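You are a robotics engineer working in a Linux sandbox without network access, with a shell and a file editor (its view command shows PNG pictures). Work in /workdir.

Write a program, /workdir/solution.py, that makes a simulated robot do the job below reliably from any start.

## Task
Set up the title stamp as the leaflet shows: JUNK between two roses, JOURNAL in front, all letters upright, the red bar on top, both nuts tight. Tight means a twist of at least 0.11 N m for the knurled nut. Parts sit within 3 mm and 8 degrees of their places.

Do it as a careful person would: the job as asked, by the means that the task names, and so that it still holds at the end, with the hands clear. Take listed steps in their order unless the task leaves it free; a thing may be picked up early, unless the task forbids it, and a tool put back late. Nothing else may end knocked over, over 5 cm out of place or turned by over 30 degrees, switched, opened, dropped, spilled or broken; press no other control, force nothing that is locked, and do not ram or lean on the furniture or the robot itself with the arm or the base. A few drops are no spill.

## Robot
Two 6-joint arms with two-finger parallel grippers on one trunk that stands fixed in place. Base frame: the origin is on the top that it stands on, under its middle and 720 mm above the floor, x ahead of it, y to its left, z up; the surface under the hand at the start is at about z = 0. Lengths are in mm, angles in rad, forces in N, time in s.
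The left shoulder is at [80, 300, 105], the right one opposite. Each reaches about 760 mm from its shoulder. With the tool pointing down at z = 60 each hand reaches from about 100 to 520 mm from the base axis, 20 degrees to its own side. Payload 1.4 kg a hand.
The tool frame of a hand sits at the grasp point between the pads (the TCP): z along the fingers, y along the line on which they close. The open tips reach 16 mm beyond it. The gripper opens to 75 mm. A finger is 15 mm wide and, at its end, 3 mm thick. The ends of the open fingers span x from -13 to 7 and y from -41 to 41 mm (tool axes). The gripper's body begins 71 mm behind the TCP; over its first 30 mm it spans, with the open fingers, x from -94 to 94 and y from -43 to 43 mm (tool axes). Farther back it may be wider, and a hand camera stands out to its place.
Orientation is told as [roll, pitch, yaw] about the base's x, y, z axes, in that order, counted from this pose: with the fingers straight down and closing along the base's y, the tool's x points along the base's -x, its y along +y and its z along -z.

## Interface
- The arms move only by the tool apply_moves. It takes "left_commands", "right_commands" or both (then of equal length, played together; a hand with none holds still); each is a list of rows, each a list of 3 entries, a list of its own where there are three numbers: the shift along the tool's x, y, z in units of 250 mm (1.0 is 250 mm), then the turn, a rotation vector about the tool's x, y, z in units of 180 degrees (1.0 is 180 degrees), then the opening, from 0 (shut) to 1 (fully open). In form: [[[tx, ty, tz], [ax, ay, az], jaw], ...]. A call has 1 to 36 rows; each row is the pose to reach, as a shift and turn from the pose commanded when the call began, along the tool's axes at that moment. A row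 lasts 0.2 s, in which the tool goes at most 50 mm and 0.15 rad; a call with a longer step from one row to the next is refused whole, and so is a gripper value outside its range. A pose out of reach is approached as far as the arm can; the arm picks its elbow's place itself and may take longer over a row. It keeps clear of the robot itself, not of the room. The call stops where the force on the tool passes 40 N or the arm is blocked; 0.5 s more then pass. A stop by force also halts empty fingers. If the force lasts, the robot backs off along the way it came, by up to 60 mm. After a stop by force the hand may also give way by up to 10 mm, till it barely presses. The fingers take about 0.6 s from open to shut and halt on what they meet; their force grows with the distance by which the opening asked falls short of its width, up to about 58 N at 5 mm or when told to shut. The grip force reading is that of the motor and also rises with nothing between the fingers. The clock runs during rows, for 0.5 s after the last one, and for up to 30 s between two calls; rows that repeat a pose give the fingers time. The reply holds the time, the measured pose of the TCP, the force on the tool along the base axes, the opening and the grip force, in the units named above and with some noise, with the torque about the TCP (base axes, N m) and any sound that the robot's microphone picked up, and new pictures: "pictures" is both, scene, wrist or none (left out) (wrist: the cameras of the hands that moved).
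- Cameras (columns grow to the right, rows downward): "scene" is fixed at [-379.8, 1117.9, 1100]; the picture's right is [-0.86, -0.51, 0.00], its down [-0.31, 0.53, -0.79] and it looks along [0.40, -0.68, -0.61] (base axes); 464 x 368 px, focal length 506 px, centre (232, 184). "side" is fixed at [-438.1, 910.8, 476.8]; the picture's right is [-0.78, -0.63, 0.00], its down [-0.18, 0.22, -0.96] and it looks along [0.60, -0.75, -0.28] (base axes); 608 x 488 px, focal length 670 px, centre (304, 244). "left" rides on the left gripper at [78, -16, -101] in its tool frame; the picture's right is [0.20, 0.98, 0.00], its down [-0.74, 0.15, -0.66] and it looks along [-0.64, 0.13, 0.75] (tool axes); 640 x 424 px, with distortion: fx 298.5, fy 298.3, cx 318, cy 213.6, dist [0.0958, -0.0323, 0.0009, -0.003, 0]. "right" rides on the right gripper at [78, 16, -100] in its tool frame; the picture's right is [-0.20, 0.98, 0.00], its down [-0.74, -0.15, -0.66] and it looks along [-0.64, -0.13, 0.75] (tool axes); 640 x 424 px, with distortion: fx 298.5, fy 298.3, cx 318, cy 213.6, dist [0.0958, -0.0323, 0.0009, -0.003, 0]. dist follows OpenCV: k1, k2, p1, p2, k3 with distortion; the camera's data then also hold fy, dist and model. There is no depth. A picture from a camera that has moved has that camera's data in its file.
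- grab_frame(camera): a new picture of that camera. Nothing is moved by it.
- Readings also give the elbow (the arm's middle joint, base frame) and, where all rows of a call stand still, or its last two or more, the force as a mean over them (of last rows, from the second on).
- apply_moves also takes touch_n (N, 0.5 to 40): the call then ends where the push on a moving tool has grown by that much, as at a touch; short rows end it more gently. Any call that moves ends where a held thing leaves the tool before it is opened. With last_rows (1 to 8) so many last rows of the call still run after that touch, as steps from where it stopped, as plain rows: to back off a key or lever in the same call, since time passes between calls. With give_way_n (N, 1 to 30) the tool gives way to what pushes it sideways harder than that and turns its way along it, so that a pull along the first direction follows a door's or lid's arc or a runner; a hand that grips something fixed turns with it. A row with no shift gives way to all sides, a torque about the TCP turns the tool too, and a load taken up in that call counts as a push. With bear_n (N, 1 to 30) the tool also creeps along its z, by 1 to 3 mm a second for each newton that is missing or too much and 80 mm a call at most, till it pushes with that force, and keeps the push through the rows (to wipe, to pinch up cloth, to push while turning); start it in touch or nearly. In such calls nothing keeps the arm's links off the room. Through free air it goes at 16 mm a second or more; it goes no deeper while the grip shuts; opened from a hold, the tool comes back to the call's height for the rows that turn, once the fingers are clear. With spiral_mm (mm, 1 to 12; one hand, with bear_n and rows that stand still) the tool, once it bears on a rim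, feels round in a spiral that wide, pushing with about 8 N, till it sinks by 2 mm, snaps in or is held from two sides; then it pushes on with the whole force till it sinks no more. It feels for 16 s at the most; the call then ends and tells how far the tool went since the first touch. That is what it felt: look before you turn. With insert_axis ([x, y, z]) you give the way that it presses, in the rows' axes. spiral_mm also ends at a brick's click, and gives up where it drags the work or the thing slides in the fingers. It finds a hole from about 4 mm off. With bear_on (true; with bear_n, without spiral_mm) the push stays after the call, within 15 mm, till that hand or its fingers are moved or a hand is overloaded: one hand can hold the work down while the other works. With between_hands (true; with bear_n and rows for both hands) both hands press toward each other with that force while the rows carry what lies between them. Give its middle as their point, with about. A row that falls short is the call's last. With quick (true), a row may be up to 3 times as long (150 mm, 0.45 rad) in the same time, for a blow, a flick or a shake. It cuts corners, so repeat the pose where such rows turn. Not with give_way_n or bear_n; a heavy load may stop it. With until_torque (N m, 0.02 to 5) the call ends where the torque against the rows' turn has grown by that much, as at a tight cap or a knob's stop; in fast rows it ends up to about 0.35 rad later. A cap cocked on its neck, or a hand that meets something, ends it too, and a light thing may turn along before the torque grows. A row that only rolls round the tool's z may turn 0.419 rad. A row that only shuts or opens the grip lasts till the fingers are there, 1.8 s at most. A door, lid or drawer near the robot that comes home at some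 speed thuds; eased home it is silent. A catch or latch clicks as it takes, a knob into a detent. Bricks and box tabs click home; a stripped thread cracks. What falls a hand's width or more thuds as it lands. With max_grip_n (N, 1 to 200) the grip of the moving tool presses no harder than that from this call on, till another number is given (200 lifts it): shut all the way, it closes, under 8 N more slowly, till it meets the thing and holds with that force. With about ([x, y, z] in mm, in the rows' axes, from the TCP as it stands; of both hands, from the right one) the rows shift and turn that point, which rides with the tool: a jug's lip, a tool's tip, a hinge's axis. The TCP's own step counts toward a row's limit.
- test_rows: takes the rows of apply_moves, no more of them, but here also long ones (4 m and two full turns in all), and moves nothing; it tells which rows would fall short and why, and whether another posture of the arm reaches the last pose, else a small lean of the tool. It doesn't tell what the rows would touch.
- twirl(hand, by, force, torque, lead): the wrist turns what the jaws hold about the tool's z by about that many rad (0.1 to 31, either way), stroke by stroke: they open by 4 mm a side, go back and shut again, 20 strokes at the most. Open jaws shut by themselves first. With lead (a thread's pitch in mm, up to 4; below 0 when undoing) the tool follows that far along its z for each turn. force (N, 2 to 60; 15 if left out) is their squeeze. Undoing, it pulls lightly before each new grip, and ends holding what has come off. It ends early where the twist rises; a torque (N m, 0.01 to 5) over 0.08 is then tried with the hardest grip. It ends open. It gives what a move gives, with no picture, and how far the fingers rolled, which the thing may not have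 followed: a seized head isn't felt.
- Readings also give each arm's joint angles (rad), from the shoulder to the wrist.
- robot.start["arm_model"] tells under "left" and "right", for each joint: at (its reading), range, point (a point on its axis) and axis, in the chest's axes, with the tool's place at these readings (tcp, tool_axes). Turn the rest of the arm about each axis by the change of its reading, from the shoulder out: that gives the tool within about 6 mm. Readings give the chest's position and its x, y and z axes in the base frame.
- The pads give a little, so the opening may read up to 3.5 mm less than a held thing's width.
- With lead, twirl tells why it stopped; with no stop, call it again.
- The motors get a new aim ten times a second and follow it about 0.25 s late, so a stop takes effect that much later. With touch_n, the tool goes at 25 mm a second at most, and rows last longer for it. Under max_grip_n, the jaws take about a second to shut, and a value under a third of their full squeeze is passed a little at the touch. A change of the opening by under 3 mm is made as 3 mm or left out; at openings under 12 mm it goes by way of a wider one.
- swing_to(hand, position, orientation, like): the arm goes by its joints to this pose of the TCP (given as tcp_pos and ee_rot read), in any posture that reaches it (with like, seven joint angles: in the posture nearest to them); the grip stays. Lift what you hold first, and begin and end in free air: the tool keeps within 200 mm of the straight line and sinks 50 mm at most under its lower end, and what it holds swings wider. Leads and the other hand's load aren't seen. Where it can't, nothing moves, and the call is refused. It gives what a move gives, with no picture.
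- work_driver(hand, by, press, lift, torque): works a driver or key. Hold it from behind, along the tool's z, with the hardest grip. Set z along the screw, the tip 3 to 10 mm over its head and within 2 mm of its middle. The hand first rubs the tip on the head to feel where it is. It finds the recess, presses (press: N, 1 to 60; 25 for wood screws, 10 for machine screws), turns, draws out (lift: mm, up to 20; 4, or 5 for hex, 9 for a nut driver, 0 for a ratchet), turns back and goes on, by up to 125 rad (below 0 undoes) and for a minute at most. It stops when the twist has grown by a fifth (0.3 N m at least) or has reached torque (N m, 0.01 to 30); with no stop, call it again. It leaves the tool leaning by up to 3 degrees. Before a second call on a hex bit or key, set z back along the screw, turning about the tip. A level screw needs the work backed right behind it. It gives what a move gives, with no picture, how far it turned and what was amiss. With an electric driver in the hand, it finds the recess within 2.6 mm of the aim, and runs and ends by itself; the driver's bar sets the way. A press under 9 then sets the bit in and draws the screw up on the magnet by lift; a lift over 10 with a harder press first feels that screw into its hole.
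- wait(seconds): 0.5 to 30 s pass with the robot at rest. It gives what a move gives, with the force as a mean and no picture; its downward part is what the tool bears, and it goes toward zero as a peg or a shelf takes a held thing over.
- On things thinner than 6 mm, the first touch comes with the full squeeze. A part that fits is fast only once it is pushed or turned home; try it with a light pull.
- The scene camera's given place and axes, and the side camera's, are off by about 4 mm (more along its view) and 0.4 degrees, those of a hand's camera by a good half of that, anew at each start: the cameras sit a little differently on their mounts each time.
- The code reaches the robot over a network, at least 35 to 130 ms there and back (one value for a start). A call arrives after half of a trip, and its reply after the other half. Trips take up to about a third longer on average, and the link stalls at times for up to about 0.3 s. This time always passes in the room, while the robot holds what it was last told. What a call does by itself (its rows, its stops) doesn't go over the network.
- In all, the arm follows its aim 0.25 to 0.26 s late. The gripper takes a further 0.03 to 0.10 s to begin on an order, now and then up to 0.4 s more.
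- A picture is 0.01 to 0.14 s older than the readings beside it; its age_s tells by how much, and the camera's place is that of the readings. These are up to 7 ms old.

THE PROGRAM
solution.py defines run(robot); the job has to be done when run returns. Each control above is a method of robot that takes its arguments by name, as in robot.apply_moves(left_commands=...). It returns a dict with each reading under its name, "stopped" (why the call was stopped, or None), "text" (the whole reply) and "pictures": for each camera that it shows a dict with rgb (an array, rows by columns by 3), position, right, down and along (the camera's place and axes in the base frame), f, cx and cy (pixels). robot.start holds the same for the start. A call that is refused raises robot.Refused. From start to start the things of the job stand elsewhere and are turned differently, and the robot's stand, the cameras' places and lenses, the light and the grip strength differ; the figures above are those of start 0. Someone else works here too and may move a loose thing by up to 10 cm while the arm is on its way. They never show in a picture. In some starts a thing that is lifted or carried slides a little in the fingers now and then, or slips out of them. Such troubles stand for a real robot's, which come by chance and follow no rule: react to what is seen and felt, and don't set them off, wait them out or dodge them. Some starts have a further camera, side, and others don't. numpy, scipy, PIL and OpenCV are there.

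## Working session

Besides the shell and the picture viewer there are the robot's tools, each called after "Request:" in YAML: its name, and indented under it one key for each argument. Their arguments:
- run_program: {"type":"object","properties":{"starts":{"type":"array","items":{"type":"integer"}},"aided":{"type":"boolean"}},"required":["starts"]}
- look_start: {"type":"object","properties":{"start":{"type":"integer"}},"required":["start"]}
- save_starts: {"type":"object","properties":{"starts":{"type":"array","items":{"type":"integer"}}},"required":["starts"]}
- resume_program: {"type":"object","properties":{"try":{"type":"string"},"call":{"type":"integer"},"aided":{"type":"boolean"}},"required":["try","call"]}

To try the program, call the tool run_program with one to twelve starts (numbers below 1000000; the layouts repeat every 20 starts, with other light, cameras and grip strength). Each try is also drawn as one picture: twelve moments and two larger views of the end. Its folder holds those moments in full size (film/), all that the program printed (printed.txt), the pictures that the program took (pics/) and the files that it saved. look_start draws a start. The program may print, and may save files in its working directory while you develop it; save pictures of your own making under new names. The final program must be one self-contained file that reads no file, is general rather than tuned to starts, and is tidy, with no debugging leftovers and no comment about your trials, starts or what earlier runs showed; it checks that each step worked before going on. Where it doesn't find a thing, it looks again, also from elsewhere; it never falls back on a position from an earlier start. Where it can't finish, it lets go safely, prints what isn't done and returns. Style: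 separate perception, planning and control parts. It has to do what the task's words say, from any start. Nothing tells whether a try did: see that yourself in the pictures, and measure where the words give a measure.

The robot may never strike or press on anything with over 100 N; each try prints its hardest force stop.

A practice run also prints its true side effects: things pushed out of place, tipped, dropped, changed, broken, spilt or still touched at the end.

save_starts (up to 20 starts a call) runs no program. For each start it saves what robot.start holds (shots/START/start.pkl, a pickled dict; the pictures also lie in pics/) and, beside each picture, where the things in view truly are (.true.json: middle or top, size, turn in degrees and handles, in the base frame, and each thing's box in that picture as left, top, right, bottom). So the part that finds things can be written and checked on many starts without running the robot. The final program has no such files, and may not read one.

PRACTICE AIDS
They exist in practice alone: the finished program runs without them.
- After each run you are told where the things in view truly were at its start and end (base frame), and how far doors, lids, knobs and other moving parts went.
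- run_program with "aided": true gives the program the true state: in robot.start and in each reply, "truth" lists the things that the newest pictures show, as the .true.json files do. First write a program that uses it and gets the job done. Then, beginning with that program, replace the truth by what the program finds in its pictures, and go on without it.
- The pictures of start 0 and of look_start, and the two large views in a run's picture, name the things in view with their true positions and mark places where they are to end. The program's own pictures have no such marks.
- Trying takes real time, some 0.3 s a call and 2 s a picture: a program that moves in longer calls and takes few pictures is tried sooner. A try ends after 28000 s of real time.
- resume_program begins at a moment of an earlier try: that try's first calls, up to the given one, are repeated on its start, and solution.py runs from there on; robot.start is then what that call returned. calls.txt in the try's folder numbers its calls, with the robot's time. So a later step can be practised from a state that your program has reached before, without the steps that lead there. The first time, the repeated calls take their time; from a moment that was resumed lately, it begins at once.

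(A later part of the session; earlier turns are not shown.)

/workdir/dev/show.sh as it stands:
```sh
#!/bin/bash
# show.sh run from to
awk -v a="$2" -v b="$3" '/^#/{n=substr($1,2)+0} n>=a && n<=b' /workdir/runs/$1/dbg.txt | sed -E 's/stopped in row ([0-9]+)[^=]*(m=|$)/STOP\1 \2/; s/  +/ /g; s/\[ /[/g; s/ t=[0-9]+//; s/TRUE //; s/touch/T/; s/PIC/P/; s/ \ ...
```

```bash
cd /workdir; dev/show.sh 019_start0 200 256 200 | head -64; dev/show.sh 019_start0 296 330 150
```

```text
#200 r [-50.9 -340.7 138.9] y=-1 [-0.1 -0.5] F=[0.4,-0.2,-0.6] w=20.4 
#201 l P [31.9 246. 79.2] y=0 [0.1 -0.] F=[-1.9,-0.3,-0.9] w=30.2 
#202 l T P [34.7 244.8 55.] y=0 [0.1 -0.2] F=[-0.2,0.7,0.4] w=30.2 
#203 l T P [32.7 244.8 53.5] y=0 [0.1 0.1] F=[2.1,-0.1,0.3] w=30.2 
#204 l P [33.2 244.1 53.6] y=0 [-0.1 -0.1] F=[0.2,0.4,2.7] w=13.3 
#205 l P [33.5 243.9 102.1] y=0 [-0.1 -0.] F=[-0.3,1.0,-0.9] w=13.2 m=[35.2 243.8 54.5] d=[-0.2 0.2 -0.5] tilt 1 vs 0
#206 l P [-23.4 -19.1 102.8] y=-90 [-0.1 0.1] F=[1.5,-1.4,1.0] w=13.2 m=[-23.5 -20.7 55.2] d=[0.4 -0.2 -0.2] tilt 1 vs 0
#207 l T P [-21.3 -16.6 73.8] y=-90 [-0.1 0.1] F=[0.5,-1.8,0.5] w=13.2 m=[-21.4 -18.2 26.2] d=[0.4 0.3 -0.2] tilt 1 vs 0
#208 l T P [-21.1 -16.9 54.1] y=-90 [0.1 -0.4] F=[0.0,-0.4,0.3] w=13.2 m=[-21. -18.9 6.5] d=[0.1 -0.2 -0.5] tilt 1 vs 0
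#209 l [-20.4 -15.9 53.2] y=-90 [0.2 -0.3] F=[-0.1,0.5,-0.4] w=20.2 
#210 l P [-20.1 -17.5 77.8] y=-90 [0.2 -0.2] F=[-1.5,1.8,-0.8] w=20.2 
== stamp A left [-25.1 145. 48.] -> [-21.2 -37.8 48.] tilt 0>0 slant 0>0 w14+16 cost 1.3 holder [-0.3 0.3 0.1] wall 376
#211 l P [-27.4 145.9 79.1] y=-90 [0.1 -0.] F=[-0.4,-0.8,0.5] w=30.2 
#212 l T P [-24.3 148.2 52.8] y=-89 [0.1 0.] F=[-0.5,-0.6,1.4] w=30.2 
#213 l T P [-23. 147.3 53.6] y=-90 [0.1 -0.1] F=[-0.9,1.6,-0.3] w=30.2 
#214 l T P [-23.6 146.5 53.6] y=-91 [-0.1 -0.2] F=[0.6,-0.8,-0.4] w=30.2 
#215 l T P [-25.8 146.3 55.1] y=-91 [-0.3 -0.] F=[-1.8,2.2,-0.3] w=30.2 
#216 l P [-25.7 146.3 55.1] y=-91 [-0.3 -0.1] F=[-0.2,0.3,0.5] w=13.3 
#217 l P [-27.3 146.5 103.9] y=-91 [-0.3 0.1] F=[-1.1,-0.1,-0.7] w=13.3 m=[-27.6 145. 54.9] d=[0.5 0.1 0.1] tilt 1 vs 0
#218 l P [-23.8 -39.3 104.2] y=-90 [0.3 -0.1] F=[0.0,-0.3,0.1] w=13.3 m=[-23.5 -41. 55.1] d=[0.6 1. -0.1] tilt 2 vs 0
#219 l P [-21.6 -36.2 105.2] y=-90 [0.1 0.2] F=[-1.4,0.7,-0.8] w=13.3 m=[-21.5 -37.6 56.1] d=[0.6 0.7 -0.1] tilt 2 vs 0
#220 l T P [-21.1 -36. 76.1] y=-89 [-0.2 0.1] F=[-0.2,0.1,0.6] w=13.3 m=[-21.2 -37.5 27.] d=[0.1 0.5 -0.] tilt 1 vs 0
#221 l T P [-21.4 -36. 55.1] y=-90 [-0. -0.5] F=[0.2,-1.9,4.9] w=13.3 m=[-21.4 -38. 6.1] d=[0.4 0.9 -0.1] tilt 2 vs 0
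#222 l [-20.7 -35.5 55.3] y=-90 [0. -0.6] F=[0.4,-0.1,1.0] w=20.4 
#223 l P [-20.6 -34.4 77.7] y=-90 [-0.1 -0.4] F=[-0.4,-1.2,-2.3] w=20.4 
== stamp L right [35.1 -194.8 48.] -> [-21.1 -56.9 48.] tilt 0>0 slant 0>0 w14+16 cost 2.4 holder [-0.3 0.2 0.2] wall 401
#224 l [-53.1 285.9 139.8] y=0 [0.1 -0.3] F=[1.4,0.8,0.0] w=20.4 
#225 r P [36.4 -197.2 79.1] y=88 [-0.1 0.] F=[-1.0,-1.9,-0.7] w=30.2 
#226 r T P [34.3 -199.2 54.6] y=89 [-0. -0.] F=[0.0,-0.2,1.4] w=30.2 
#227 r P [34.8 -199. 53.6] y=90 [-0.1 -0.1] F=[-1.2,-0.3,0.4] w=13.3 
#228 r P [35.5 -198.4 101.4] y=90 [-0. -0.] F=[0.3,-0.8,-2.0] w=13.3 m=[35.6 -193.3 53.9] d=[0.4 -0.7 1.1] tilt 2 vs 0
#229 r P [-20.2 -58.6 103.7] y=90 [-0.2 -0.] F=[-0.3,0.7,1.2] w=13.3 m=[-20. -53.5 56.1] d=[0.1 -1.5 0.9] tilt 2 vs 0
#230 r P [-20.2 -61.6 101.7] y=90 [0.1 0.4] F=[0.9,2.3,0.4] w=13.3 m=[-20.2 -56.8 54.1] d=[0.2 -1.3 0.9] tilt 1 vs 0
#231 r T P [-20.9 -62.8 74.2] y=90 [-0.2 -0.1] F=[1.3,2.4,-0.1] w=13.3 m=[-20.7 -57.6 26.7] d=[0.8 -1.4 0.3] tilt 2 vs 0
#232 r T P [-21.4 -61.4 54.2] y=90 [0.1 -0.2] F=[0.4,0.3,0.8] w=13.2 m=[-21.5 -56.2 6.6] d=[0.4 -0.8 0.4] tilt 1 vs 0
#233 r [-22. -62.9 53.1] y=90 [0.1 -0.3] F=[0.3,0.3,0.8] w=20.2 
#234 r P [-21.5 -61.7 78.6] y=90 [0.3 -0.1] F=[-0.1,-0.1,-1.0] w=20.2 
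#235 r [-47.8 -340.4 138.4] y=-0 [-0.1 -0.2] F=[0.4,0.1,-0.8] w=20.2 
#236 l P [-4.1 36.6 129.4] y=-0 [-0.5 -0.5] F=[-2.5,1.2,-0.7] w=0.0 
#237 l [-52.8 285. 139.9] y=0 [-0. -0.6] F=[1.2,0.1,0.1] w=0.0 
#238 r P [-3.4 -30.3 129.2] y=0 [2.6 -1.9] F=[-2.0,-2.8,-0.9] w=0.0 
== pressure bar left [110.8 2.2 18.] -> [-0.2 -0.2 53.] tilt 1>0 slant 1>0 w22+16 cost 2.3 holder [-0.2 -0.2 -0.] wall 433
#239 r [-49.5 -338.7 138.9] y=-1 [0.1 -0.5] F=[1.3,-0.2,1.4] w=0.0 
#240 l P [108.5 1.9 72.2] y=1 [0.8 0.5] F=[-3.0,3.3,-0.6] w=38.0 
#241 l T P [108.7 1.2 46.5] y=1 [0.5 -0.2] F=[1.5,-0.6,0.1] w=38.0 
#242 l T P [109.8 0.1 47.7] y=0 [0.2 -0.5] F=[-3.9,3.1,-1.0] w=38.0 
#243 l T P [109. -0.3 47.] y=0 [0.1 -0.3] F=[-1.2,0.6,1.0] w=38.0 
#244 l P [108.5 -0.6 46.4] y=-0 [0.1 -0.2] F=[3.1,-2.7,4.3] w=21.8 
#245 l P [107.9 -0.8 67.7] y=-0 [0.1 -0.1] F=[-0.1,0.6,-2.2] w=21.8 m=[109.7 81.2 34.8 109.7 -82.8 34.6] d=[-0.7 -0.2 0.3] tilt 0 vs 0
#246 l P [-2.8 -0.4 103.5] y=-1 [0.2 -0.2] F=[0.5,-1.5,-0.4] w=21.8 m=[-0.3 81.5 71. -1.8 -82.4 70.3] d=[-0. 0.5 0.4] tilt 0 vs 0
#247 l P [-1.7 0. 106.8] y=-1 [-0.1 -0.5] F=[-0.8,-0.5,-1.7] w=21.8 m=[0.6 81.7 74.1 -0.2 -82.3 73.7] d=[-0.2 0.4 0.1] tilt 0 vs 0
#248 l T P [-1.8 1.8 102.9] y=-0 [-0.4 -0.3] F=[-0.3,-0.8,-1.2] w=21.8 m=[-0. 83.3 70. 0.2 -80.7 70.1] d=[0. 0.7 0.9] tilt 1 vs 0
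#249 l T P [-0.8 0.5 101.7] y=-0 [-0.6 0.1] F=[-1.1,0.4,-0.9] w=21.8 m=[0.4 81.8 68.4 1.2 -82.2 69.1] d=[0.2 0.2 0.3] tilt 1 vs 0
#250 l T P [-0.8 0.6 100.8] y=-0 [-0.6 0.1] F=[-0.2,-0.3,-0.4] w=21.8 m=[0.3 81.8 67.7 1.2 -82.1 68.1] d=[0.2 0.1 0.1] tilt 1 vs 0
#251 l T P [-2.6 1.3 98.9] y=-0 [-0.3 0.4] F=[1.2,-1.0,0.0] w=21.8 m=[-1.3 82.8 66.1 -1. -81.2 65.9] d=[0. 0.3 -0.] tilt 1 vs 1
#252 l T P [-2.4 0.4 100.5] y=-1 [-0.4 -0.] F=[1.3,-1.4,-0.7] w=21.8 m=[-0.5 81.7 67.6 -0.8 -82.3 67.6] d=[-0.3 0.3 0.4] tilt 0 vs 0
#253 l T P [-2.4 0.3 100.5] y=-1 [-0.4 -0.] F=[1.3,-2.9,-0.5] w=21.8 m=[-0.6 81.6 67.7 -0.8 -82.4 67.6] d=[-0.3 0.4 0.4] tilt 0 vs 0
#254 l T P [-2.4 0.4 100.5] y=-1 [-0.4 -0.] F=[0.3,-0.4,-2.0] w=21.8 m=[-0.5 81.6 67.7 -0.9 -82.4 67.7] d=[-0.3 0.4 0.3] tilt 0 vs 0
#255 l T P [-1.6 -0.4 82.6] y=-1 [-0.6 -0.6] F=[0.4,-0.4,-0.2] w=21.8 m=[0.8 80.8 49.6 -0.1 -83.2 49.9] d=[-0.3 0.1 0.2] tilt 1 vs 0
#256 l [-1. 0. 81.3] y=-1 [-0.5 -0.5] F=[0.5,-0.7,0.3] w=33.8 
#296 l T P [-0.3 81.4 78.4] y=47 [0. 0.] F=[0.4,-0.2,-1.2] w=34.1 
#297 l [0.2 81.1 78.9] y=48 [0.1 -0.] F=[-0.7,-1.2,0.1] w=23.1 
#298 l until [0.7 81.6 77.9] y=-129 [0. -0.1] F=[2.4,-1.6,3.3] w=23.2 
#299 l [0.3 81. 78.2] y=-129 [-0.1 -0.3] F=[-0.5,1.0,-1.1] w=34.1 
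#300 l P [-0.3 81.2 79.1] y=46 [-0.1 -0.] F=[2.3,-1.5,1.9] w=34.1 
#301 l T P [-0. 82.4 77.3] y=48 [0.2 0.] F=[1.3,-1.1,0.1] w=34.1 
#302 l [0.2 81.3 77.6] y=48 [0. -0.1] F=[0.8,-1.5,0.0] w=23.2 
#303 l until [0.5 81.4 76.7] y=-129 [-0.4 -0.3] F=[0.5,-0.6,0.0] w=23.2 
#304 l [-0.7 81.5 76.5] y=-129 [-0.1 -0.3] F=[2.0,-0.3,0.5] w=34.2 
#305 l P [-0.7 82. 78.2] y=46 [-0.1 0.] F=[2.6,-2.0,0.7] w=34.2 
#306 l [-0.3 81.2 77.8] y=46 [-0.1 0.] F=[1.9,-0.9,0.4] w=23.1 
#307 l until [0.2 81.6 76.9] y=-130 [-0.1 -0.2] F=[0.1,-1.7,0.4] w=23.0 
#308 l [-0.1 81.2 77.2] y=-130 [-0.2 -0.5] F=[0.8,-0.5,0.1] w=34.0 
#309 l P [-0.5 82.1 77.2] y=46 [0.1 0.] F=[1.6,-1.9,0.4] w=34.0 
#310 l [0.4 81.9 76.8] y=47 [0.1 -0.2] F=[0.4,-0.4,0.3] w=22.8 
#311 l until [-0.5 81.2 76.4] y=-130 [-0.2 -0.4] F=[2.6,-1.5,-0.2] w=22.7 
#312 l [-0.8 81.2 77.2] y=-130 [0.1 -0.4] F=[1.4,-1.3,-0.6] w=33.7 
#313 l P [-0.7 82.8 77.6] y=46 [0. -0.1] F=[0.9,-1.0,0.3] w=33.7 
#314 l T P [0.7 81.9 77.6] y=48 [0. -0.1] F=[0.9,-0.2,-1.8] w=33.7 
#315 l T P [-0.5 81.6 76.5] y=48 [0.1 -0.] F=[1.0,0.1,1.3] w=33.7 
#316 l [0.3 81.4 76.1] y=48 [-0.3 -0.2] F=[1.9,-0.7,0.8] w=22.6 
#317 l until [1.7 83.3 75.5] y=-129 [-0.5 0.5] F=[3.1,-0.8,0.3] w=21.9 
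#318 l [0.4 81.2 75.8] y=-129 [-0.1 -0.3] F=[2.0,-2.3,0.8] w=33.9 
#319 l P [-2. 80.1 76.4] y=46 [0.1 0.2] F=[1.6,-2.3,1.1] w=33.9 
#320 l T P [-1.3 81.6 76.3] y=47 [0.1 0.1] F=[1.1,-1.5,0.6] w=33.9 
#321 l [-0.3 81.3 75.8] y=48 [-0.1 0.] F=[0.6,-1.0,0.1] w=21.9 
#322 l until [0.2 81.9 74.8] y=-129 [-0. -0.1] F=[2.4,-1.5,2.5] w=21.9 
#323 l [-0.9 82. 74.8] y=-129 [-0. -0.3] F=[2.9,-1.7,1.1] w=33.9 
#324 l P [0.3 81.2 75.6] y=46 [-0.2 -0.1] F=[1.4,-0.1,-0.2] w=33.9 
#325 l [-0.2 81.8 74.8] y=46 [0.2 0.] F=[-2.2,1.5,-0.3] w=22.1 
#326 l until [0. 81.6 74.4] y=-130 [-0.1 -0.1] F=[2.4,-1.7,0.4] w=21.9 
#327 l [-0.5 81.1 74.3] y=-130 [-0.2 -0.3] F=[1.0,-1.5,-0.3] w=33.9 
#328 l P [-0.5 81.7 76.] y=46 [-0.1 -0.1] F=[2.5,-1.5,-0.1] w=33.9 
#329 l [0.3 81.4 75.9] y=46 [0.2 0.] F=[-2.4,1.7,0.4] w=22.0 
#330 l until [-0.3 81.4 75.1] y=-130 [-0.1 -0.2] F=[1.7,-1.4,0.3] w=21.8 
```

Request:
run_program:
  starts: [3,6,7,9,10,12,13,14,15,17,18,19]
  aided: true

```text
start 3: the program ran to its end; ended at 797 s after 530 calls; force stops 0; side effects: none; picture: runs/020_start3/film.png
truly, at the start (base frame, mm): rose stamp middle [310.0, 225.0, 27.0], turned -90.0 degrees; letter j stamp middle [250.0, 225.0, 27.0], turned -90.0 degrees; letter u stamp middle [250.0, -365.0, 27.0], turned 0.0 degrees; letter n stamp middle [250.0, 125.0, 27.0], turned 0.0 degrees; letter k stamp middle [310.0, -365.0, 27.0], turned -90.0 degrees; rose stamp middle [250.0, -265.0, 27.0], turned -180.0 degrees; letter j stamp middle [250.0, -315.0, 27.0], turned -90.0 degrees; letter o stamp middle [250.0, 175.0, 27.0], turned -90.0 degrees; letter u stamp middle [310.0, 75.0, 27.0], turned -180.0 degrees; letter r stamp middle [310.0, -215.0, 27.0], turned -90.0 degrees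; letter n stamp middle [310.0, 175.0, 27.0], turned 0.0 degrees; letter a stamp middle [250.0, 75.0, 27.0], turned -90.0 degrees; letter l stamp middle [310.0, -265.0, 27.0], turned -90.0 degrees; pressure bar middle [385.0, -70.0, 31.0], turned -90.0 degrees; knurled nut middle [380.0, 86.0, 12.0], turned -90.0 degrees; knurled nut middle [380.0, -226.0, 12.0], turned -90.0 degrees
truly, at the end (base frame, mm): rose stamp middle [296.0, -23.0, 27.0], turned -179.0 degrees; letter j stamp middle [254.0, -14.0, 27.0], turned -90.0 degrees; letter u stamp middle [254.0, -52.0, 27.0], turned -90.0 degrees; letter n stamp middle [296.0, -80.0, 27.0], turned -90.0 degrees; letter k stamp middle [296.0, -99.0, 27.0], turned -90.0 degrees; rose stamp middle [296.0, -118.0, 27.0], turned -180.0 degrees; letter j stamp middle [296.0, -42.0, 27.0], turned -90.0 degrees; letter o stamp middle [254.0, -33.0, 27.0], turned -90.0 degrees; letter u stamp middle [296.0, -61.0, 27.0], turned -89.0 degrees; letter r stamp middle [254.0, -71.0, 27.0], turned -90.0 degrees; letter n stamp middle [254.0, -90.0, 27.0], turned -90.0 degrees; letter a stamp middle [254.0, -109.0, 27.0], turned -90.0 degrees; letter l stamp middle [254.0, -128.0, 27.0], turned -90.0 degrees; pressure bar middle [275.0, -71.0, 65.0], turned -89.0 degrees; knurled nut middle [275.0, 11.0, 59.0], turned -146.0 degrees; knurled nut middle [275.0, -153.0, 59.0], turned -110.0 degrees
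The title stamp is set up.

start 6: the program ran to its end; ended at 724 s after 485 calls; force stops 0; side effects: none; picture: runs/020_start6/film.png
truly, at the start (base frame, mm): rose stamp middle [310.0, 175.0, 27.0], turned -90.0 degrees; letter j stamp middle [250.0, 175.0, 27.0], turned -90.0 degrees; letter u stamp middle [250.0, -415.0, 27.0], turned 0.0 degrees; letter n stamp middle [250.0, 75.0, 27.0], turned 0.0 degrees; letter k stamp middle [310.0, -415.0, 27.0], turned -90.0 degrees; rose stamp middle [250.0, -315.0, 27.0], turned -180.0 degrees; letter j stamp middle [250.0, -365.0, 27.0], turned -90.0 degrees; letter o stamp middle [250.0, 125.0, 27.0], turned -90.0 degrees; letter u stamp middle [310.0, 25.0, 27.0], turned -180.0 degrees; letter r stamp middle [310.0, -265.0, 27.0], turned -90.0 degrees; letter n stamp middle [310.0, 125.0, 27.0], turned 0.0 degrees; letter a stamp middle [250.0, 25.0, 27.0], turned -90.0 degrees; letter l stamp middle [310.0, -315.0, 27.0], turned -90.0 degrees; pressure bar middle [385.0, -120.0, 31.0], turned -90.0 degrees; knurled nut middle [360.0, 19.0, 12.0], turned -15.0 degrees; knurled nut middle [380.0, -276.0, 12.0], turned -90.0 degrees
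truly, at the end (base frame, mm): rose stamp middle [296.0, -73.0, 27.0], turned -180.0 degrees; letter j stamp middle [296.0, -92.0, 27.0], turned -90.0 degrees; letter u stamp middle [254.0, -101.0, 27.0], turned -90.0 degrees; letter n stamp middle [254.0, -139.0, 27.0], turned -90.0 degrees; letter k stamp middle [296.0, -149.0, 27.0], turned -90.0 degrees; rose stamp middle [296.0, -168.0, 27.0], turned 0.0 degrees; letter j stamp middle [254.0, -63.0, 27.0], turned -90.0 degrees; letter o stamp middle [254.0, -82.0, 27.0], turned -90.0 degrees; letter u stamp middle [296.0, -111.0, 27.0], turned -90.0 degrees; letter r stamp middle [254.0, -120.0, 27.0], turned -90.0 degrees; letter n stamp middle [296.0, -130.0, 27.0], turned -90.0 degrees; letter a stamp middle [254.0, -158.0, 27.0], turned -90.0 degrees; letter l stamp middle [254.0, -177.0, 27.0], turned -90.0 degrees; pressure bar middle [276.0, -120.0, 65.0], turned -91.0 degrees; knurled nut middle [275.0, -203.0, 59.0], turned -88.0 degrees; knurled nut middle [276.0, -39.0, 59.0], turned -38.0 degrees
The title stamp is set up.

start 7: the program ran to its end; ended at 693 s after 439 calls; force stops 0; side effects: none; picture: runs/020_start7/film.png
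truly, at the start (base frame, mm): rose stamp middle [310.0, 275.0, 27.0], turned -90.0 degrees; letter j stamp middle [250.0, 275.0, 27.0], turned -90.0 degrees; letter u stamp middle [250.0, -315.0, 27.0], turned 0.0 degrees; letter n stamp middle [250.0, 175.0, 27.0], turned 0.0 degrees; letter k stamp middle [310.0, -315.0, 27.0], turned -90.0 degrees; rose stamp middle [250.0, -215.0, 27.0], turned -180.0 degrees; letter j stamp middle [250.0, -265.0, 27.0], turned -90.0 degrees; letter o stamp middle [250.0, 225.0, 27.0], turned -90.0 degrees; letter u stamp middle [310.0, 125.0, 27.0], turned -180.0 degrees; letter r stamp middle [310.0, -165.0, 27.0], turned -90.0 degrees; letter n stamp middle [310.0, 225.0, 27.0], turned 0.0 degrees; letter a stamp middle [250.0, 125.0, 27.0], turned -90.0 degrees; letter l stamp middle [310.0, -215.0, 27.0], turned -90.0 degrees; pressure bar middle [397.0, 7.0, 31.0], turned 77.0 degrees; knurled nut middle [380.0, 136.0, 12.0], turned -90.0 degrees; knurled nut middle [380.0, -176.0, 12.0], turned -90.0 degrees
truly, at the end (base frame, mm): rose stamp middle [296.0, 27.0, 27.0], turned 180.0 degrees; letter j stamp middle [254.0, 37.0, 27.0], turned -90.0 degrees; letter u stamp middle [296.0, -11.0, 27.0], turned -90.0 degrees; letter n stamp middle [296.0, -30.0, 27.0], turned -90.0 degrees; letter k stamp middle [296.0, -49.0, 27.0], turned -90.0 degrees; rose stamp middle [296.0, -68.0, 27.0], turned -90.0 degrees; letter j stamp middle [296.0, 8.0, 27.0], turned -90.0 degrees; letter o stamp middle [254.0, 18.0, 27.0], turned -90.0 degrees; letter u stamp middle [254.0, -1.0, 27.0], turned -90.0 degrees; letter r stamp middle [254.0, -20.0, 27.0], turned -90.0 degrees; letter n stamp middle [254.0, -39.0, 27.0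], turned -90.0 degrees; letter a stamp middle [254.0, -58.0, 27.0], turned -90.0 degrees; letter l stamp middle [254.0, -77.0, 27.0], turned -90.0 degrees; pressure bar middle [276.0, -21.0, 65.0], turned 90.0 degrees; knurled nut middle [276.0, 61.0, 59.0], turned -136.0 degrees; knurled nut middle [275.0, -103.0, 59.0], turned -66.0 degrees
The title stamp is set up.

start 9: the program ran to its end; ended at 718 s after 471 calls; force stops 0; side effects: none; picture: runs/020_start9/film.png
truly, at the start (base frame, mm): rose stamp middle [310.0, 275.0, 27.0], turned -90.0 degrees; letter j stamp middle [250.0, 275.0, 27.0], turned -90.0 degrees; letter u stamp middle [250.0, -315.0, 27.0], turned 0.0 degrees; letter n stamp middle [250.0, 175.0, 27.0], turned 0.0 degrees; letter k stamp middle [310.0, -315.0, 27.0], turned -90.0 degrees; rose stamp middle [250.0, -215.0, 27.0], turned -180.0 degrees; letter j stamp middle [250.0, -265.0, 27.0], turned -90.0 degrees; letter o stamp middle [250.0, 225.0, 27.0], turned -90.0 degrees; letter u stamp middle [310.0, 125.0, 27.0], turned -180.0 degrees; letter r stamp middle [310.0, -165.0, 27.0], turned -90.0 degrees; letter n stamp middle [310.0, 225.0, 27.0], turned 0.0 degrees; letter a stamp middle [250.0, 125.0, 27.0], turned -90.0 degrees; letter l stamp middle [310.0, -215.0, 27.0], turned -90.0 degrees; pressure bar middle [397.0, -125.0, 28.0], turned -76.0 degrees; knurled nut middle [380.0, 136.0, 12.0], turned -90.0 degrees; knurled nut middle [380.0, -176.0, 12.0], turned -90.0 degrees
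truly, at the end (base frame, mm): rose stamp middle [296.0, 28.0, 27.0], turned 180.0 degrees; letter j stamp middle [296.0, 9.0, 27.0], turned -90.0 degrees; letter u stamp middle [254.0, -1.0, 27.0], turned -90.0 degrees; letter n stamp middle [296.0, -30.0, 27.0], turned -90.0 degrees; letter k stamp middle [296.0, -49.0, 27.0], turned -90.0 degrees; rose stamp middle [296.0, -68.0, 27.0], turned -90.0 degrees; letter j stamp middle [254.0, 37.0, 27.0], turned -90.0 degrees; letter o stamp middle [254.0, 18.0, 27.0], turned -90.0 degrees; letter u stamp middle [296.0, -10.0, 27.0], turned -90.0 degrees; letter r stamp middle [254.0, -20.0, 27.0], turned -90.0 degrees; letter n stamp middle [254.0, -39.0, 27.0], turned -90.0 degrees; letter a stamp middle [254.0, -58.0, 27.0], turned -90.0 degrees; letter l stamp middle [254.0, -77.0, 27.0], turned -90.0 degrees; pressure bar middle [275.0, -19.0, 65.0], turned -90.0 degrees; knurled nut middle [276.0, 62.0, 59.0], turned -153.0 degrees; knurled nut middle [275.0, -102.0, 59.0], turned -59.0 degrees
The title stamp is set up.

start 10: the program ran to its end; ended at 707 s after 460 calls; force stops 0; side effects: none; picture: runs/020_start10/film.png
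truly, at the start (base frame, mm): rose stamp middle [310.0, 275.0, 27.0], turned -90.0 degrees; letter j stamp middle [250.0, 275.0, 27.0], turned -90.0 degrees; letter u stamp middle [250.0, -315.0, 27.0], turned 0.0 degrees; letter n stamp middle [250.0, 175.0, 27.0], turned 0.0 degrees; letter k stamp middle [310.0, -315.0, 27.0], turned -90.0 degrees; rose stamp middle [250.0, -215.0, 27.0], turned -180.0 degrees; letter j stamp middle [250.0, -265.0, 27.0], turned -90.0 degrees; letter o stamp middle [250.0, 225.0, 27.0], turned -90.0 degrees; letter u stamp middle [310.0, 125.0, 27.0], turned -180.0 degrees; letter r stamp middle [310.0, -165.0, 27.0], turned -90.0 degrees; letter n stamp middle [310.0, 225.0, 27.0], turned 0.0 degrees; letter a stamp middle [250.0, 125.0, 27.0], turned -90.0 degrees; letter l stamp middle [310.0, -215.0, 27.0], turned -90.0 degrees; pressure bar middle [385.0, -20.0, 31.0], turned -90.0 degrees; knurled nut middle [380.0, 136.0, 12.0], turned -90.0 degrees; knurled nut middle [380.0, -176.0, 12.0], turned -90.0 degrees
truly, at the end (base frame, mm): rose stamp middle [296.0, 27.0, 27.0], turned -180.0 degrees; letter j stamp middle [254.0, 37.0, 27.0], turned -90.0 degrees; letter u stamp middle [296.0, -10.0, 27.0], turned -90.0 degrees; letter n stamp middle [254.0, -39.0, 27.0], turned -90.0 degrees; letter k stamp middle [296.0, -49.0, 27.0], turned -90.0 degrees; rose stamp middle [296.0, -68.0, 27.0], turned -90.0 degrees; letter j stamp middle [296.0, 8.0, 27.0], turned -90.0 degrees; letter o stamp middle [254.0, 18.0, 27.0], turned -90.0 degrees; letter u stamp middle [254.0, -1.0, 27.0], turned -90.0 degrees; letter r stamp middle [254.0, -20.0, 27.0], turned -90.0 degrees; letter n stamp middle [296.0, -30.0, 27.0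], turned -90.0 degrees; letter a stamp middle [254.0, -58.0, 27.0], turned -90.0 degrees; letter l stamp middle [254.0, -77.0, 27.0], turned -90.0 degrees; pressure bar middle [275.0, -19.0, 65.0], turned -90.0 degrees; knurled nut middle [275.0, 62.0, 59.0], turned -136.0 degrees; knurled nut middle [276.0, -102.0, 59.0], turned -57.0 degrees
The title stamp is set up.

start 12: the program ran to its end; ended at 891 s after 1657 calls; force stops 0; side effects: none; picture: runs/020_start12/film.png
truly, at the start (base frame, mm): rose stamp middle [260.0, 325.0, 27.0], turned -90.0 degrees; letter j stamp middle [200.0, 325.0, 27.0], turned -90.0 degrees; letter u stamp middle [180.0, -285.0, 27.0], turned -53.0 degrees; letter n stamp middle [200.0, 225.0, 27.0], turned 0.0 degrees; letter k stamp middle [260.0, -265.0, 27.0], turned -90.0 degrees; rose stamp middle [200.0, -165.0, 27.0], turned -180.0 degrees; letter j stamp middle [200.0, -215.0, 27.0], turned -90.0 degrees; letter o stamp middle [200.0, 275.0, 27.0], turned -90.0 degrees; letter u stamp middle [260.0, 175.0, 27.0], turned -180.0 degrees; letter r stamp middle [260.0, -115.0, 27.0], turned -90.0 degrees; letter n stamp middle [260.0, 275.0, 27.0], turned 0.0 degrees; letter a stamp middle [200.0, 175.0, 27.0], turned -90.0 degrees; letter l stamp middle [260.0, -165.0, 27.0], turned -90.0 degrees; pressure bar middle [335.0, 30.0, 31.0], turned -90.0 degrees; knurled nut middle [330.0, 186.0, 12.0], turned -90.0 degrees; knurled nut middle [330.0, -126.0, 12.0], turned -90.0 degrees
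truly, at the end (base frame, mm): rose stamp middle [246.0, 78.0, 27.0], turned 180.0 degrees; letter j stamp middle [204.0, 87.0, 27.0], turned -90.0 degrees; letter u stamp middle [204.0, 49.0, 27.0], turned -90.0 degrees; letter n stamp middle [204.0, 11.0, 27.0], turned -90.0 degrees; letter k stamp middle [246.0, 2.0, 27.0], turned -90.0 degrees; rose stamp middle [246.0, -18.0, 27.0], turned -90.0 degrees; letter j stamp middle [246.0, 58.0, 27.0], turned -90.0 degrees; letter o stamp middle [204.0, 68.0, 27.0], turned -90.0 degrees; letter u stamp middle [246.0, 40.0, 27.0], turned -90.0 degrees; letter r stamp middle [204.0, 30.0, 27.0], turned -90.0 degrees; letter n stamp middle [246.0, 20.0, 27.0], turned -90.0 degrees; letter l stamp middle [204.0, -27.0, 27.0], turned -90.0 degrees; pressure bar middle [225.0, 30.0, 65.0], turned -90.0 degrees; knurled nut middle [226.0, 112.0, 59.0], turned -134.0 degrees; knurled nut middle [225.0, -52.0, 59.0], turned -59.0 degrees; letter m stamp middle [260.0, -215.0, 27.0], turned -180.0 degrees
The title stamp is set up.

start 13: the program ran to its end; ended at 741 s after 474 calls; force stops 0; side effects: none; picture: runs/020_start13/film.png
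truly, at the start (base frame, mm): rose stamp middle [310.0, 225.0, 27.0], turned -90.0 degrees; letter j stamp middle [250.0, 225.0, 27.0], turned -90.0 degrees; letter u stamp middle [250.0, -365.0, 27.0], turned 0.0 degrees; letter n stamp middle [250.0, 125.0, 27.0], turned 0.0 degrees; letter k stamp middle [310.0, -365.0, 27.0], turned -90.0 degrees; rose stamp middle [250.0, -265.0, 27.0], turned -180.0 degrees; letter j stamp middle [250.0, -315.0, 27.0], turned -90.0 degrees; letter o stamp middle [250.0, 175.0, 27.0], turned -90.0 degrees; letter u stamp middle [310.0, 75.0, 27.0], turned -180.0 degrees; letter r stamp middle [310.0, -215.0, 27.0], turned -90.0 degrees; letter n stamp middle [310.0, 175.0, 27.0], turned 0.0 degrees; letter a stamp middle [250.0, 75.0, 27.0], turned -90.0 degrees; letter l stamp middle [310.0, -265.0, 27.0], turned -90.0 degrees; pressure bar middle [362.0, -116.0, 29.0], turned 90.0 degrees; knurled nut middle [380.0, 86.0, 12.0], turned -90.0 degrees; knurled nut middle [380.0, -226.0, 12.0], turned -90.0 degrees
truly, at the end (base frame, mm): rose stamp middle [296.0, -23.0, 27.0], turned 180.0 degrees; letter j stamp middle [255.0, -14.0, 27.0], turned -90.0 degrees; letter u stamp middle [254.0, -52.0, 27.0], turned -90.0 degrees; letter n stamp middle [296.0, -80.0, 27.0], turned -90.0 degrees; letter k stamp middle [296.0, -99.0, 27.0], turned -90.0 degrees; rose stamp middle [296.0, -118.0, 27.0], turned 180.0 degrees; letter j stamp middle [296.0, -42.0, 27.0], turned -90.0 degrees; letter o stamp middle [254.0, -33.0, 27.0], turned -90.0 degrees; letter u stamp middle [296.0, -61.0, 27.0], turned -90.0 degrees; letter r stamp middle [255.0, -71.0, 27.0], turned -90.0 degrees; letter n stamp middle [254.0, -90.0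, 27.0], turned -90.0 degrees; letter a stamp middle [254.0, -109.0, 27.0], turned -90.0 degrees; letter l stamp middle [254.0, -128.0, 27.0], turned -90.0 degrees; pressure bar middle [275.0, -72.0, 65.0], turned 90.0 degrees; knurled nut middle [276.0, 11.0, 59.0], turned -150.0 degrees; knurled nut middle [275.0, -153.0, 59.0], turned -80.0 degrees
The title stamp is set up.

start 14: the program ran to its end; ended at 802 s after 1326 calls; force stops 0; side effects: none; picture: runs/020_start14/film.png
truly, at the start (base frame, mm): rose stamp middle [260.0, 325.0, 27.0], turned -90.0 degrees; letter j stamp middle [200.0, 325.0, 27.0], turned -90.0 degrees; letter u stamp middle [200.0, -265.0, 27.0], turned 0.0 degrees; letter n stamp middle [200.0, 225.0, 27.0], turned 0.0 degrees; letter k stamp middle [260.0, -265.0, 27.0], turned -90.0 degrees; rose stamp middle [200.0, -165.0, 27.0], turned -180.0 degrees; letter j stamp middle [200.0, -215.0, 27.0], turned -90.0 degrees; letter o stamp middle [200.0, 275.0, 27.0], turned -90.0 degrees; letter u stamp middle [260.0, 175.0, 27.0], turned -180.0 degrees; letter r stamp middle [260.0, -115.0, 27.0], turned -90.0 degrees; letter n stamp middle [260.0, 275.0, 27.0], turned 0.0 degrees; letter a stamp middle [200.0, 175.0, 27.0], turned -90.0 degrees; letter l stamp middle [260.0, -165.0, 27.0], turned -90.0 degrees; pressure bar middle [359.0, 33.0, 29.0], turned -98.0 degrees; knurled nut middle [330.0, 186.0, 12.0], turned -90.0 degrees; knurled nut middle [331.0, -107.0, 12.0], turned -19.0 degrees
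truly, at the end (base frame, mm): rose stamp middle [246.0, 77.0, 27.0], turned -180.0 degrees; letter j stamp middle [204.0, 87.0, 27.0], turned -90.0 degrees; letter u stamp middle [204.0, 49.0, 27.0], turned -90.0 degrees; letter n stamp middle [204.0, 11.0, 27.0], turned -90.0 degrees; letter k stamp middle [246.0, 1.0, 27.0], turned -90.0 degrees; rose stamp middle [246.0, -18.0, 27.0], turned -180.0 degrees; letter j stamp middle [246.0, 58.0, 27.0], turned -90.0 degrees; letter o stamp middle [204.0, 68.0, 27.0], turned -90.0 degrees; letter u stamp middle [246.0, 39.0, 27.0], turned -90.0 degrees; letter r stamp middle [204.0, 30.0, 27.0], turned -90.0 degrees; letter n stamp middle [246.0, 20.0, 27.0], turned -90.0 degrees; letter a stamp middle [204.0, -8.0, 27.0], turned -90.0 degrees; letter l stamp middle [204.0, -27.0, 27.0], turned -90.0 degrees; pressure bar middle [226.0, 28.0, 65.0], turned -90.0 degrees; knurled nut middle [226.0, 111.0, 59.0], turned -132.0 degrees; knurled nut middle [226.0, -53.0, 59.0], turned 5.0 degrees
The title stamp is set up.

start 15: the program ran to its end; ended at 769 s after 495 calls; force stops 0; side effects: none; picture: runs/020_start15/film.png
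truly, at the start (base frame, mm): rose stamp middle [310.0, 275.0, 27.0], turned -90.0 degrees; letter j stamp middle [250.0, 275.0, 27.0], turned -90.0 degrees; letter u stamp middle [250.0, -315.0, 27.0], turned 0.0 degrees; letter n stamp middle [250.0, 175.0, 27.0], turned 0.0 degrees; letter k stamp middle [310.0, -315.0, 27.0], turned -90.0 degrees; rose stamp middle [250.0, -215.0, 27.0], turned -180.0 degrees; letter j stamp middle [250.0, -265.0, 27.0], turned -90.0 degrees; letter o stamp middle [250.0, 225.0, 27.0], turned -90.0 degrees; letter u stamp middle [310.0, 125.0, 27.0], turned -180.0 degrees; letter r stamp middle [310.0, -165.0, 27.0], turned -90.0 degrees; letter n stamp middle [310.0, 225.0, 27.0], turned 0.0 degrees; letter a stamp middle [250.0, 125.0, 27.0], turned -90.0 degrees; letter l stamp middle [310.0, -215.0, 27.0], turned -90.0 degrees; pressure bar middle [385.0, -20.0, 31.0], turned -90.0 degrees; knurled nut middle [399.0, 156.0, 12.0], turned 3.0 degrees; knurled nut middle [380.0, -176.0, 12.0], turned -90.0 degrees
truly, at the end (base frame, mm): rose stamp middle [296.0, 27.0, 27.0], turned 180.0 degrees; letter j stamp middle [254.0, 37.0, 27.0], turned -90.0 degrees; letter u stamp middle [296.0, -10.0, 27.0], turned -90.0 degrees; letter n stamp middle [254.0, -39.0, 27.0], turned -90.0 degrees; letter k stamp middle [296.0, -48.0, 27.0], turned -90.0 degrees; rose stamp middle [296.0, -67.0, 27.0], turned -180.0 degrees; letter j stamp middle [296.0, 9.0, 27.0], turned -90.0 degrees; letter o stamp middle [254.0, 18.0, 27.0], turned -90.0 degrees; letter u stamp middle [254.0, -1.0, 27.0], turned -90.0 degrees; letter n stamp middle [296.0, -29.0, 27.0], turned -90.0 degrees; letter a stamp middle [254.0, -58.0, 27.0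], turned -90.0 degrees; letter l stamp middle [254.0, -77.0, 27.0], turned -90.0 degrees; pressure bar middle [275.0, -19.0, 65.0], turned -90.0 degrees; knurled nut middle [276.0, 62.0, 59.0], turned 1.0 degrees; knurled nut middle [275.0, -102.0, 59.0], turned -87.0 degrees; letter m stamp middle [310.0, -265.0, 27.0], turned 180.0 degrees
The title stamp is set up.

start 17: the program ran to its end; ended at 630 s after 429 calls; force stops 0; side effects: none; picture: runs/020_start17/film.png
truly, at the start (base frame, mm): rose stamp middle [310.0, 325.0, 27.0], turned -90.0 degrees; letter j stamp middle [250.0, 325.0, 27.0], turned -90.0 degrees; letter u stamp middle [250.0, -265.0, 27.0], turned 0.0 degrees; letter n stamp middle [250.0, 225.0, 27.0], turned 0.0 degrees; letter k stamp middle [310.0, -265.0, 27.0], turned -90.0 degrees; rose stamp middle [250.0, -165.0, 27.0], turned -180.0 degrees; letter j stamp middle [250.0, -215.0, 27.0], turned -90.0 degrees; letter o stamp middle [250.0, 275.0, 27.0], turned -90.0 degrees; letter u stamp middle [310.0, 175.0, 27.0], turned -180.0 degrees; letter r stamp middle [310.0, -115.0, 27.0], turned -90.0 degrees; letter n stamp middle [310.0, 275.0, 27.0], turned 0.0 degrees; letter a stamp middle [250.0, 175.0, 27.0], turned -90.0 degrees; letter l stamp middle [310.0, -165.0, 27.0], turned -90.0 degrees; pressure bar middle [385.0, 30.0, 31.0], turned -90.0 degrees; knurled nut middle [362.0, 201.0, 12.0], turned -138.0 degrees; knurled nut middle [380.0, -126.0, 12.0], turned -90.0 degrees
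truly, at the end (base frame, mm): rose stamp middle [296.0, 77.0, 27.0], turned -90.0 degrees; letter j stamp middle [254.0, 87.0, 27.0], turned -90.0 degrees; letter u stamp middle [296.0, 40.0, 27.0], turned -90.0 degrees; letter n stamp middle [295.0, 21.0, 27.0], turned -90.0 degrees; letter k stamp middle [296.0, 1.0, 27.0], turned -90.0 degrees; rose stamp middle [296.0, -18.0, 27.0], turned -90.0 degrees; letter j stamp middle [296.0, 58.0, 27.0], turned -90.0 degrees; letter o stamp middle [254.0, 68.0, 27.0], turned -90.0 degrees; letter u stamp middle [253.0, 49.0, 27.0], turned -90.0 degrees; letter r stamp middle [254.0, 30.0, 27.0], turned -90.0 degrees; letter n stamp middle [254.0, 11.0, 27.0], turned -90.0 degrees; letter a stamp middle [253.0, -8.0, 27.0], turned -90.0 degrees; letter l stamp middle [253.0, -27.0, 27.0], turned -90.0 degrees; pressure bar middle [274.0, 30.0, 65.0], turned -90.0 degrees; knurled nut middle [274.0, 112.0, 59.0], turned -158.0 degrees; knurled nut middle [380.0, -126.0, 12.0], turned -90.0 degrees
Not done: the right nut (the hand can't get at the knurled nut)

start 18: the program ran to its end; ended at 658 s after 432 calls; force stops 0; side effects: none; picture: runs/020_start18/film.png
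truly, at the start (base frame, mm): rose stamp middle [310.0, 275.0, 27.0], turned -90.0 degrees; letter j stamp middle [250.0, 275.0, 27.0], turned -90.0 degrees; letter u stamp middle [250.0, -315.0, 27.0], turned 0.0 degrees; letter n stamp middle [250.0, 175.0, 27.0], turned 0.0 degrees; letter k stamp middle [310.0, -315.0, 27.0], turned -90.0 degrees; rose stamp middle [250.0, -215.0, 27.0], turned -180.0 degrees; letter j stamp middle [250.0, -265.0, 27.0], turned -90.0 degrees; letter o stamp middle [250.0, 225.0, 27.0], turned -90.0 degrees; letter u stamp middle [310.0, 125.0, 27.0], turned -180.0 degrees; letter r stamp middle [310.0, -165.0, 27.0], turned -90.0 degrees; letter n stamp middle [310.0, 225.0, 27.0], turned 0.0 degrees; letter a stamp middle [250.0, 125.0, 27.0], turned -90.0 degrees; letter l stamp middle [310.0, -215.0, 27.0], turned -90.0 degrees; pressure bar middle [403.0, -37.0, 29.0], turned 62.0 degrees; knurled nut middle [390.0, 146.0, 12.0], turned -28.0 degrees; knurled nut middle [380.0, -176.0, 12.0], turned -90.0 degrees
truly, at the end (base frame, mm): rose stamp middle [296.0, 27.0, 27.0], turned 180.0 degrees; letter j stamp middle [254.0, 37.0, 27.0], turned -90.0 degrees; letter u stamp middle [296.0, -11.0, 27.0], turned -90.0 degrees; letter k stamp middle [295.0, -49.0, 27.0], turned -90.0 degrees; rose stamp middle [296.0, -68.0, 27.0], turned -180.0 degrees; letter j stamp middle [296.0, 8.0, 27.0], turned -90.0 degrees; letter o stamp middle [254.0, 18.0, 27.0], turned -90.0 degrees; letter u stamp middle [254.0, -1.0, 27.0], turned -90.0 degrees; letter r stamp middle [254.0, -20.0, 27.0], turned -90.0 degrees; letter n stamp middle [296.0, -30.0, 27.0], turned -90.0 degrees; letter l stamp middle [254.0, -77.0, 27.0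], turned -90.0 degrees; pressure bar middle [274.0, -21.0, 65.0], turned 90.0 degrees; knurled nut middle [274.0, 61.0, 59.0], turned -86.0 degrees; knurled nut middle [275.0, -103.0, 59.0], turned -61.0 degrees; letter m stamp middle [310.0, -265.0, 27.0], turned -180.0 degrees; letter s stamp middle [250.0, -165.0, 27.0], turned -90.0 degrees
The title stamp is set up.

start 19: the program ran to its end; ended at 1582 s after 819 calls; force stops 2, the hardest at 52 N; side effects: none; picture: runs/020_start19/film.png
truly, at the start (base frame, mm): rose stamp middle [310.0, 275.0, 27.0], turned -90.0 degrees; letter j stamp middle [250.0, 275.0, 27.0], turned -90.0 degrees; letter u stamp middle [250.0, -315.0, 27.0], turned 0.0 degrees; letter n stamp middle [250.0, 175.0, 27.0], turned 0.0 degrees; letter k stamp middle [310.0, -315.0, 27.0], turned -90.0 degrees; rose stamp middle [250.0, -215.0, 27.0], turned -180.0 degrees; letter j stamp middle [250.0, -265.0, 27.0], turned -90.0 degrees; letter o stamp middle [250.0, 225.0, 27.0], turned -90.0 degrees; letter u stamp middle [310.0, 125.0, 27.0], turned -180.0 degrees; letter r stamp middle [310.0, -165.0, 27.0], turned -90.0 degrees; letter n stamp middle [310.0, 225.0, 27.0], turned 0.0 degrees; letter a stamp middle [250.0, 125.0, 27.0], turned -90.0 degrees; letter l stamp middle [310.0, -215.0, 27.0], turned -90.0 degrees; pressure bar middle [385.0, -20.0, 31.0], turned -90.0 degrees; knurled nut middle [370.0, 148.0, 12.0], turned -104.0 degrees; knurled nut middle [361.0, -158.0, 12.0], turned -2.0 degrees
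truly, at the end (base frame, mm): rose stamp middle [310.0, 284.0, 27.0], turned -90.0 degrees; letter j stamp middle [250.0, 275.0, 27.0], turned -90.0 degrees; letter u stamp middle [250.0, -315.0, 27.0], turned 0.0 degrees; letter n stamp middle [296.0, -29.0, 27.0], turned -90.0 degrees; letter k stamp middle [296.0, -48.0, 27.0], turned -90.0 degrees; rose stamp middle [296.0, 27.0, 27.0], turned -180.0 degrees; letter j stamp middle [296.0, 9.0, 27.0], turned -90.0 degrees; letter o stamp middle [250.0, 225.0, 27.0], turned -90.0 degrees; letter u stamp middle [296.0, -10.0, 27.0], turned -90.0 degrees; letter r stamp middle [310.0, -165.0, 27.0], turned -90.0 degrees; letter n stamp middle [310.0, 225.0, 27.0], turned 0.0 degrees; letter a stamp middle [250.0, 125.0, 27.0], turned -90.0 degrees; letter l stamp middle [310.0, -215.0, 27.0], turned -90.0 degrees; pressure bar middle [385.0, -20.0, 31.0], turned -90.0 degrees; knurled nut middle [370.0, 148.0, 12.0], turned -104.0 degrees; knurled nut middle [361.0, -158.0, 12.0], turned -2.0 degrees
 = cv2.erode(seen.astype(np.uint8), np.ones((13, 13)), borderValue=0) > 0
            ~~~~~~~~~^^^^^^^^^^^^^^^^^^^^^^^^^^^^^^^^^^^^^^^^^^^^^^^^^^^^^^^^^
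cv2.error: OpenCV(4.12.0) /io/opencv/modules/imgproc/src/morph.dispatch.cpp:1025: error: (-215:Assertion failed) !src.empty() in function 'erode'
```

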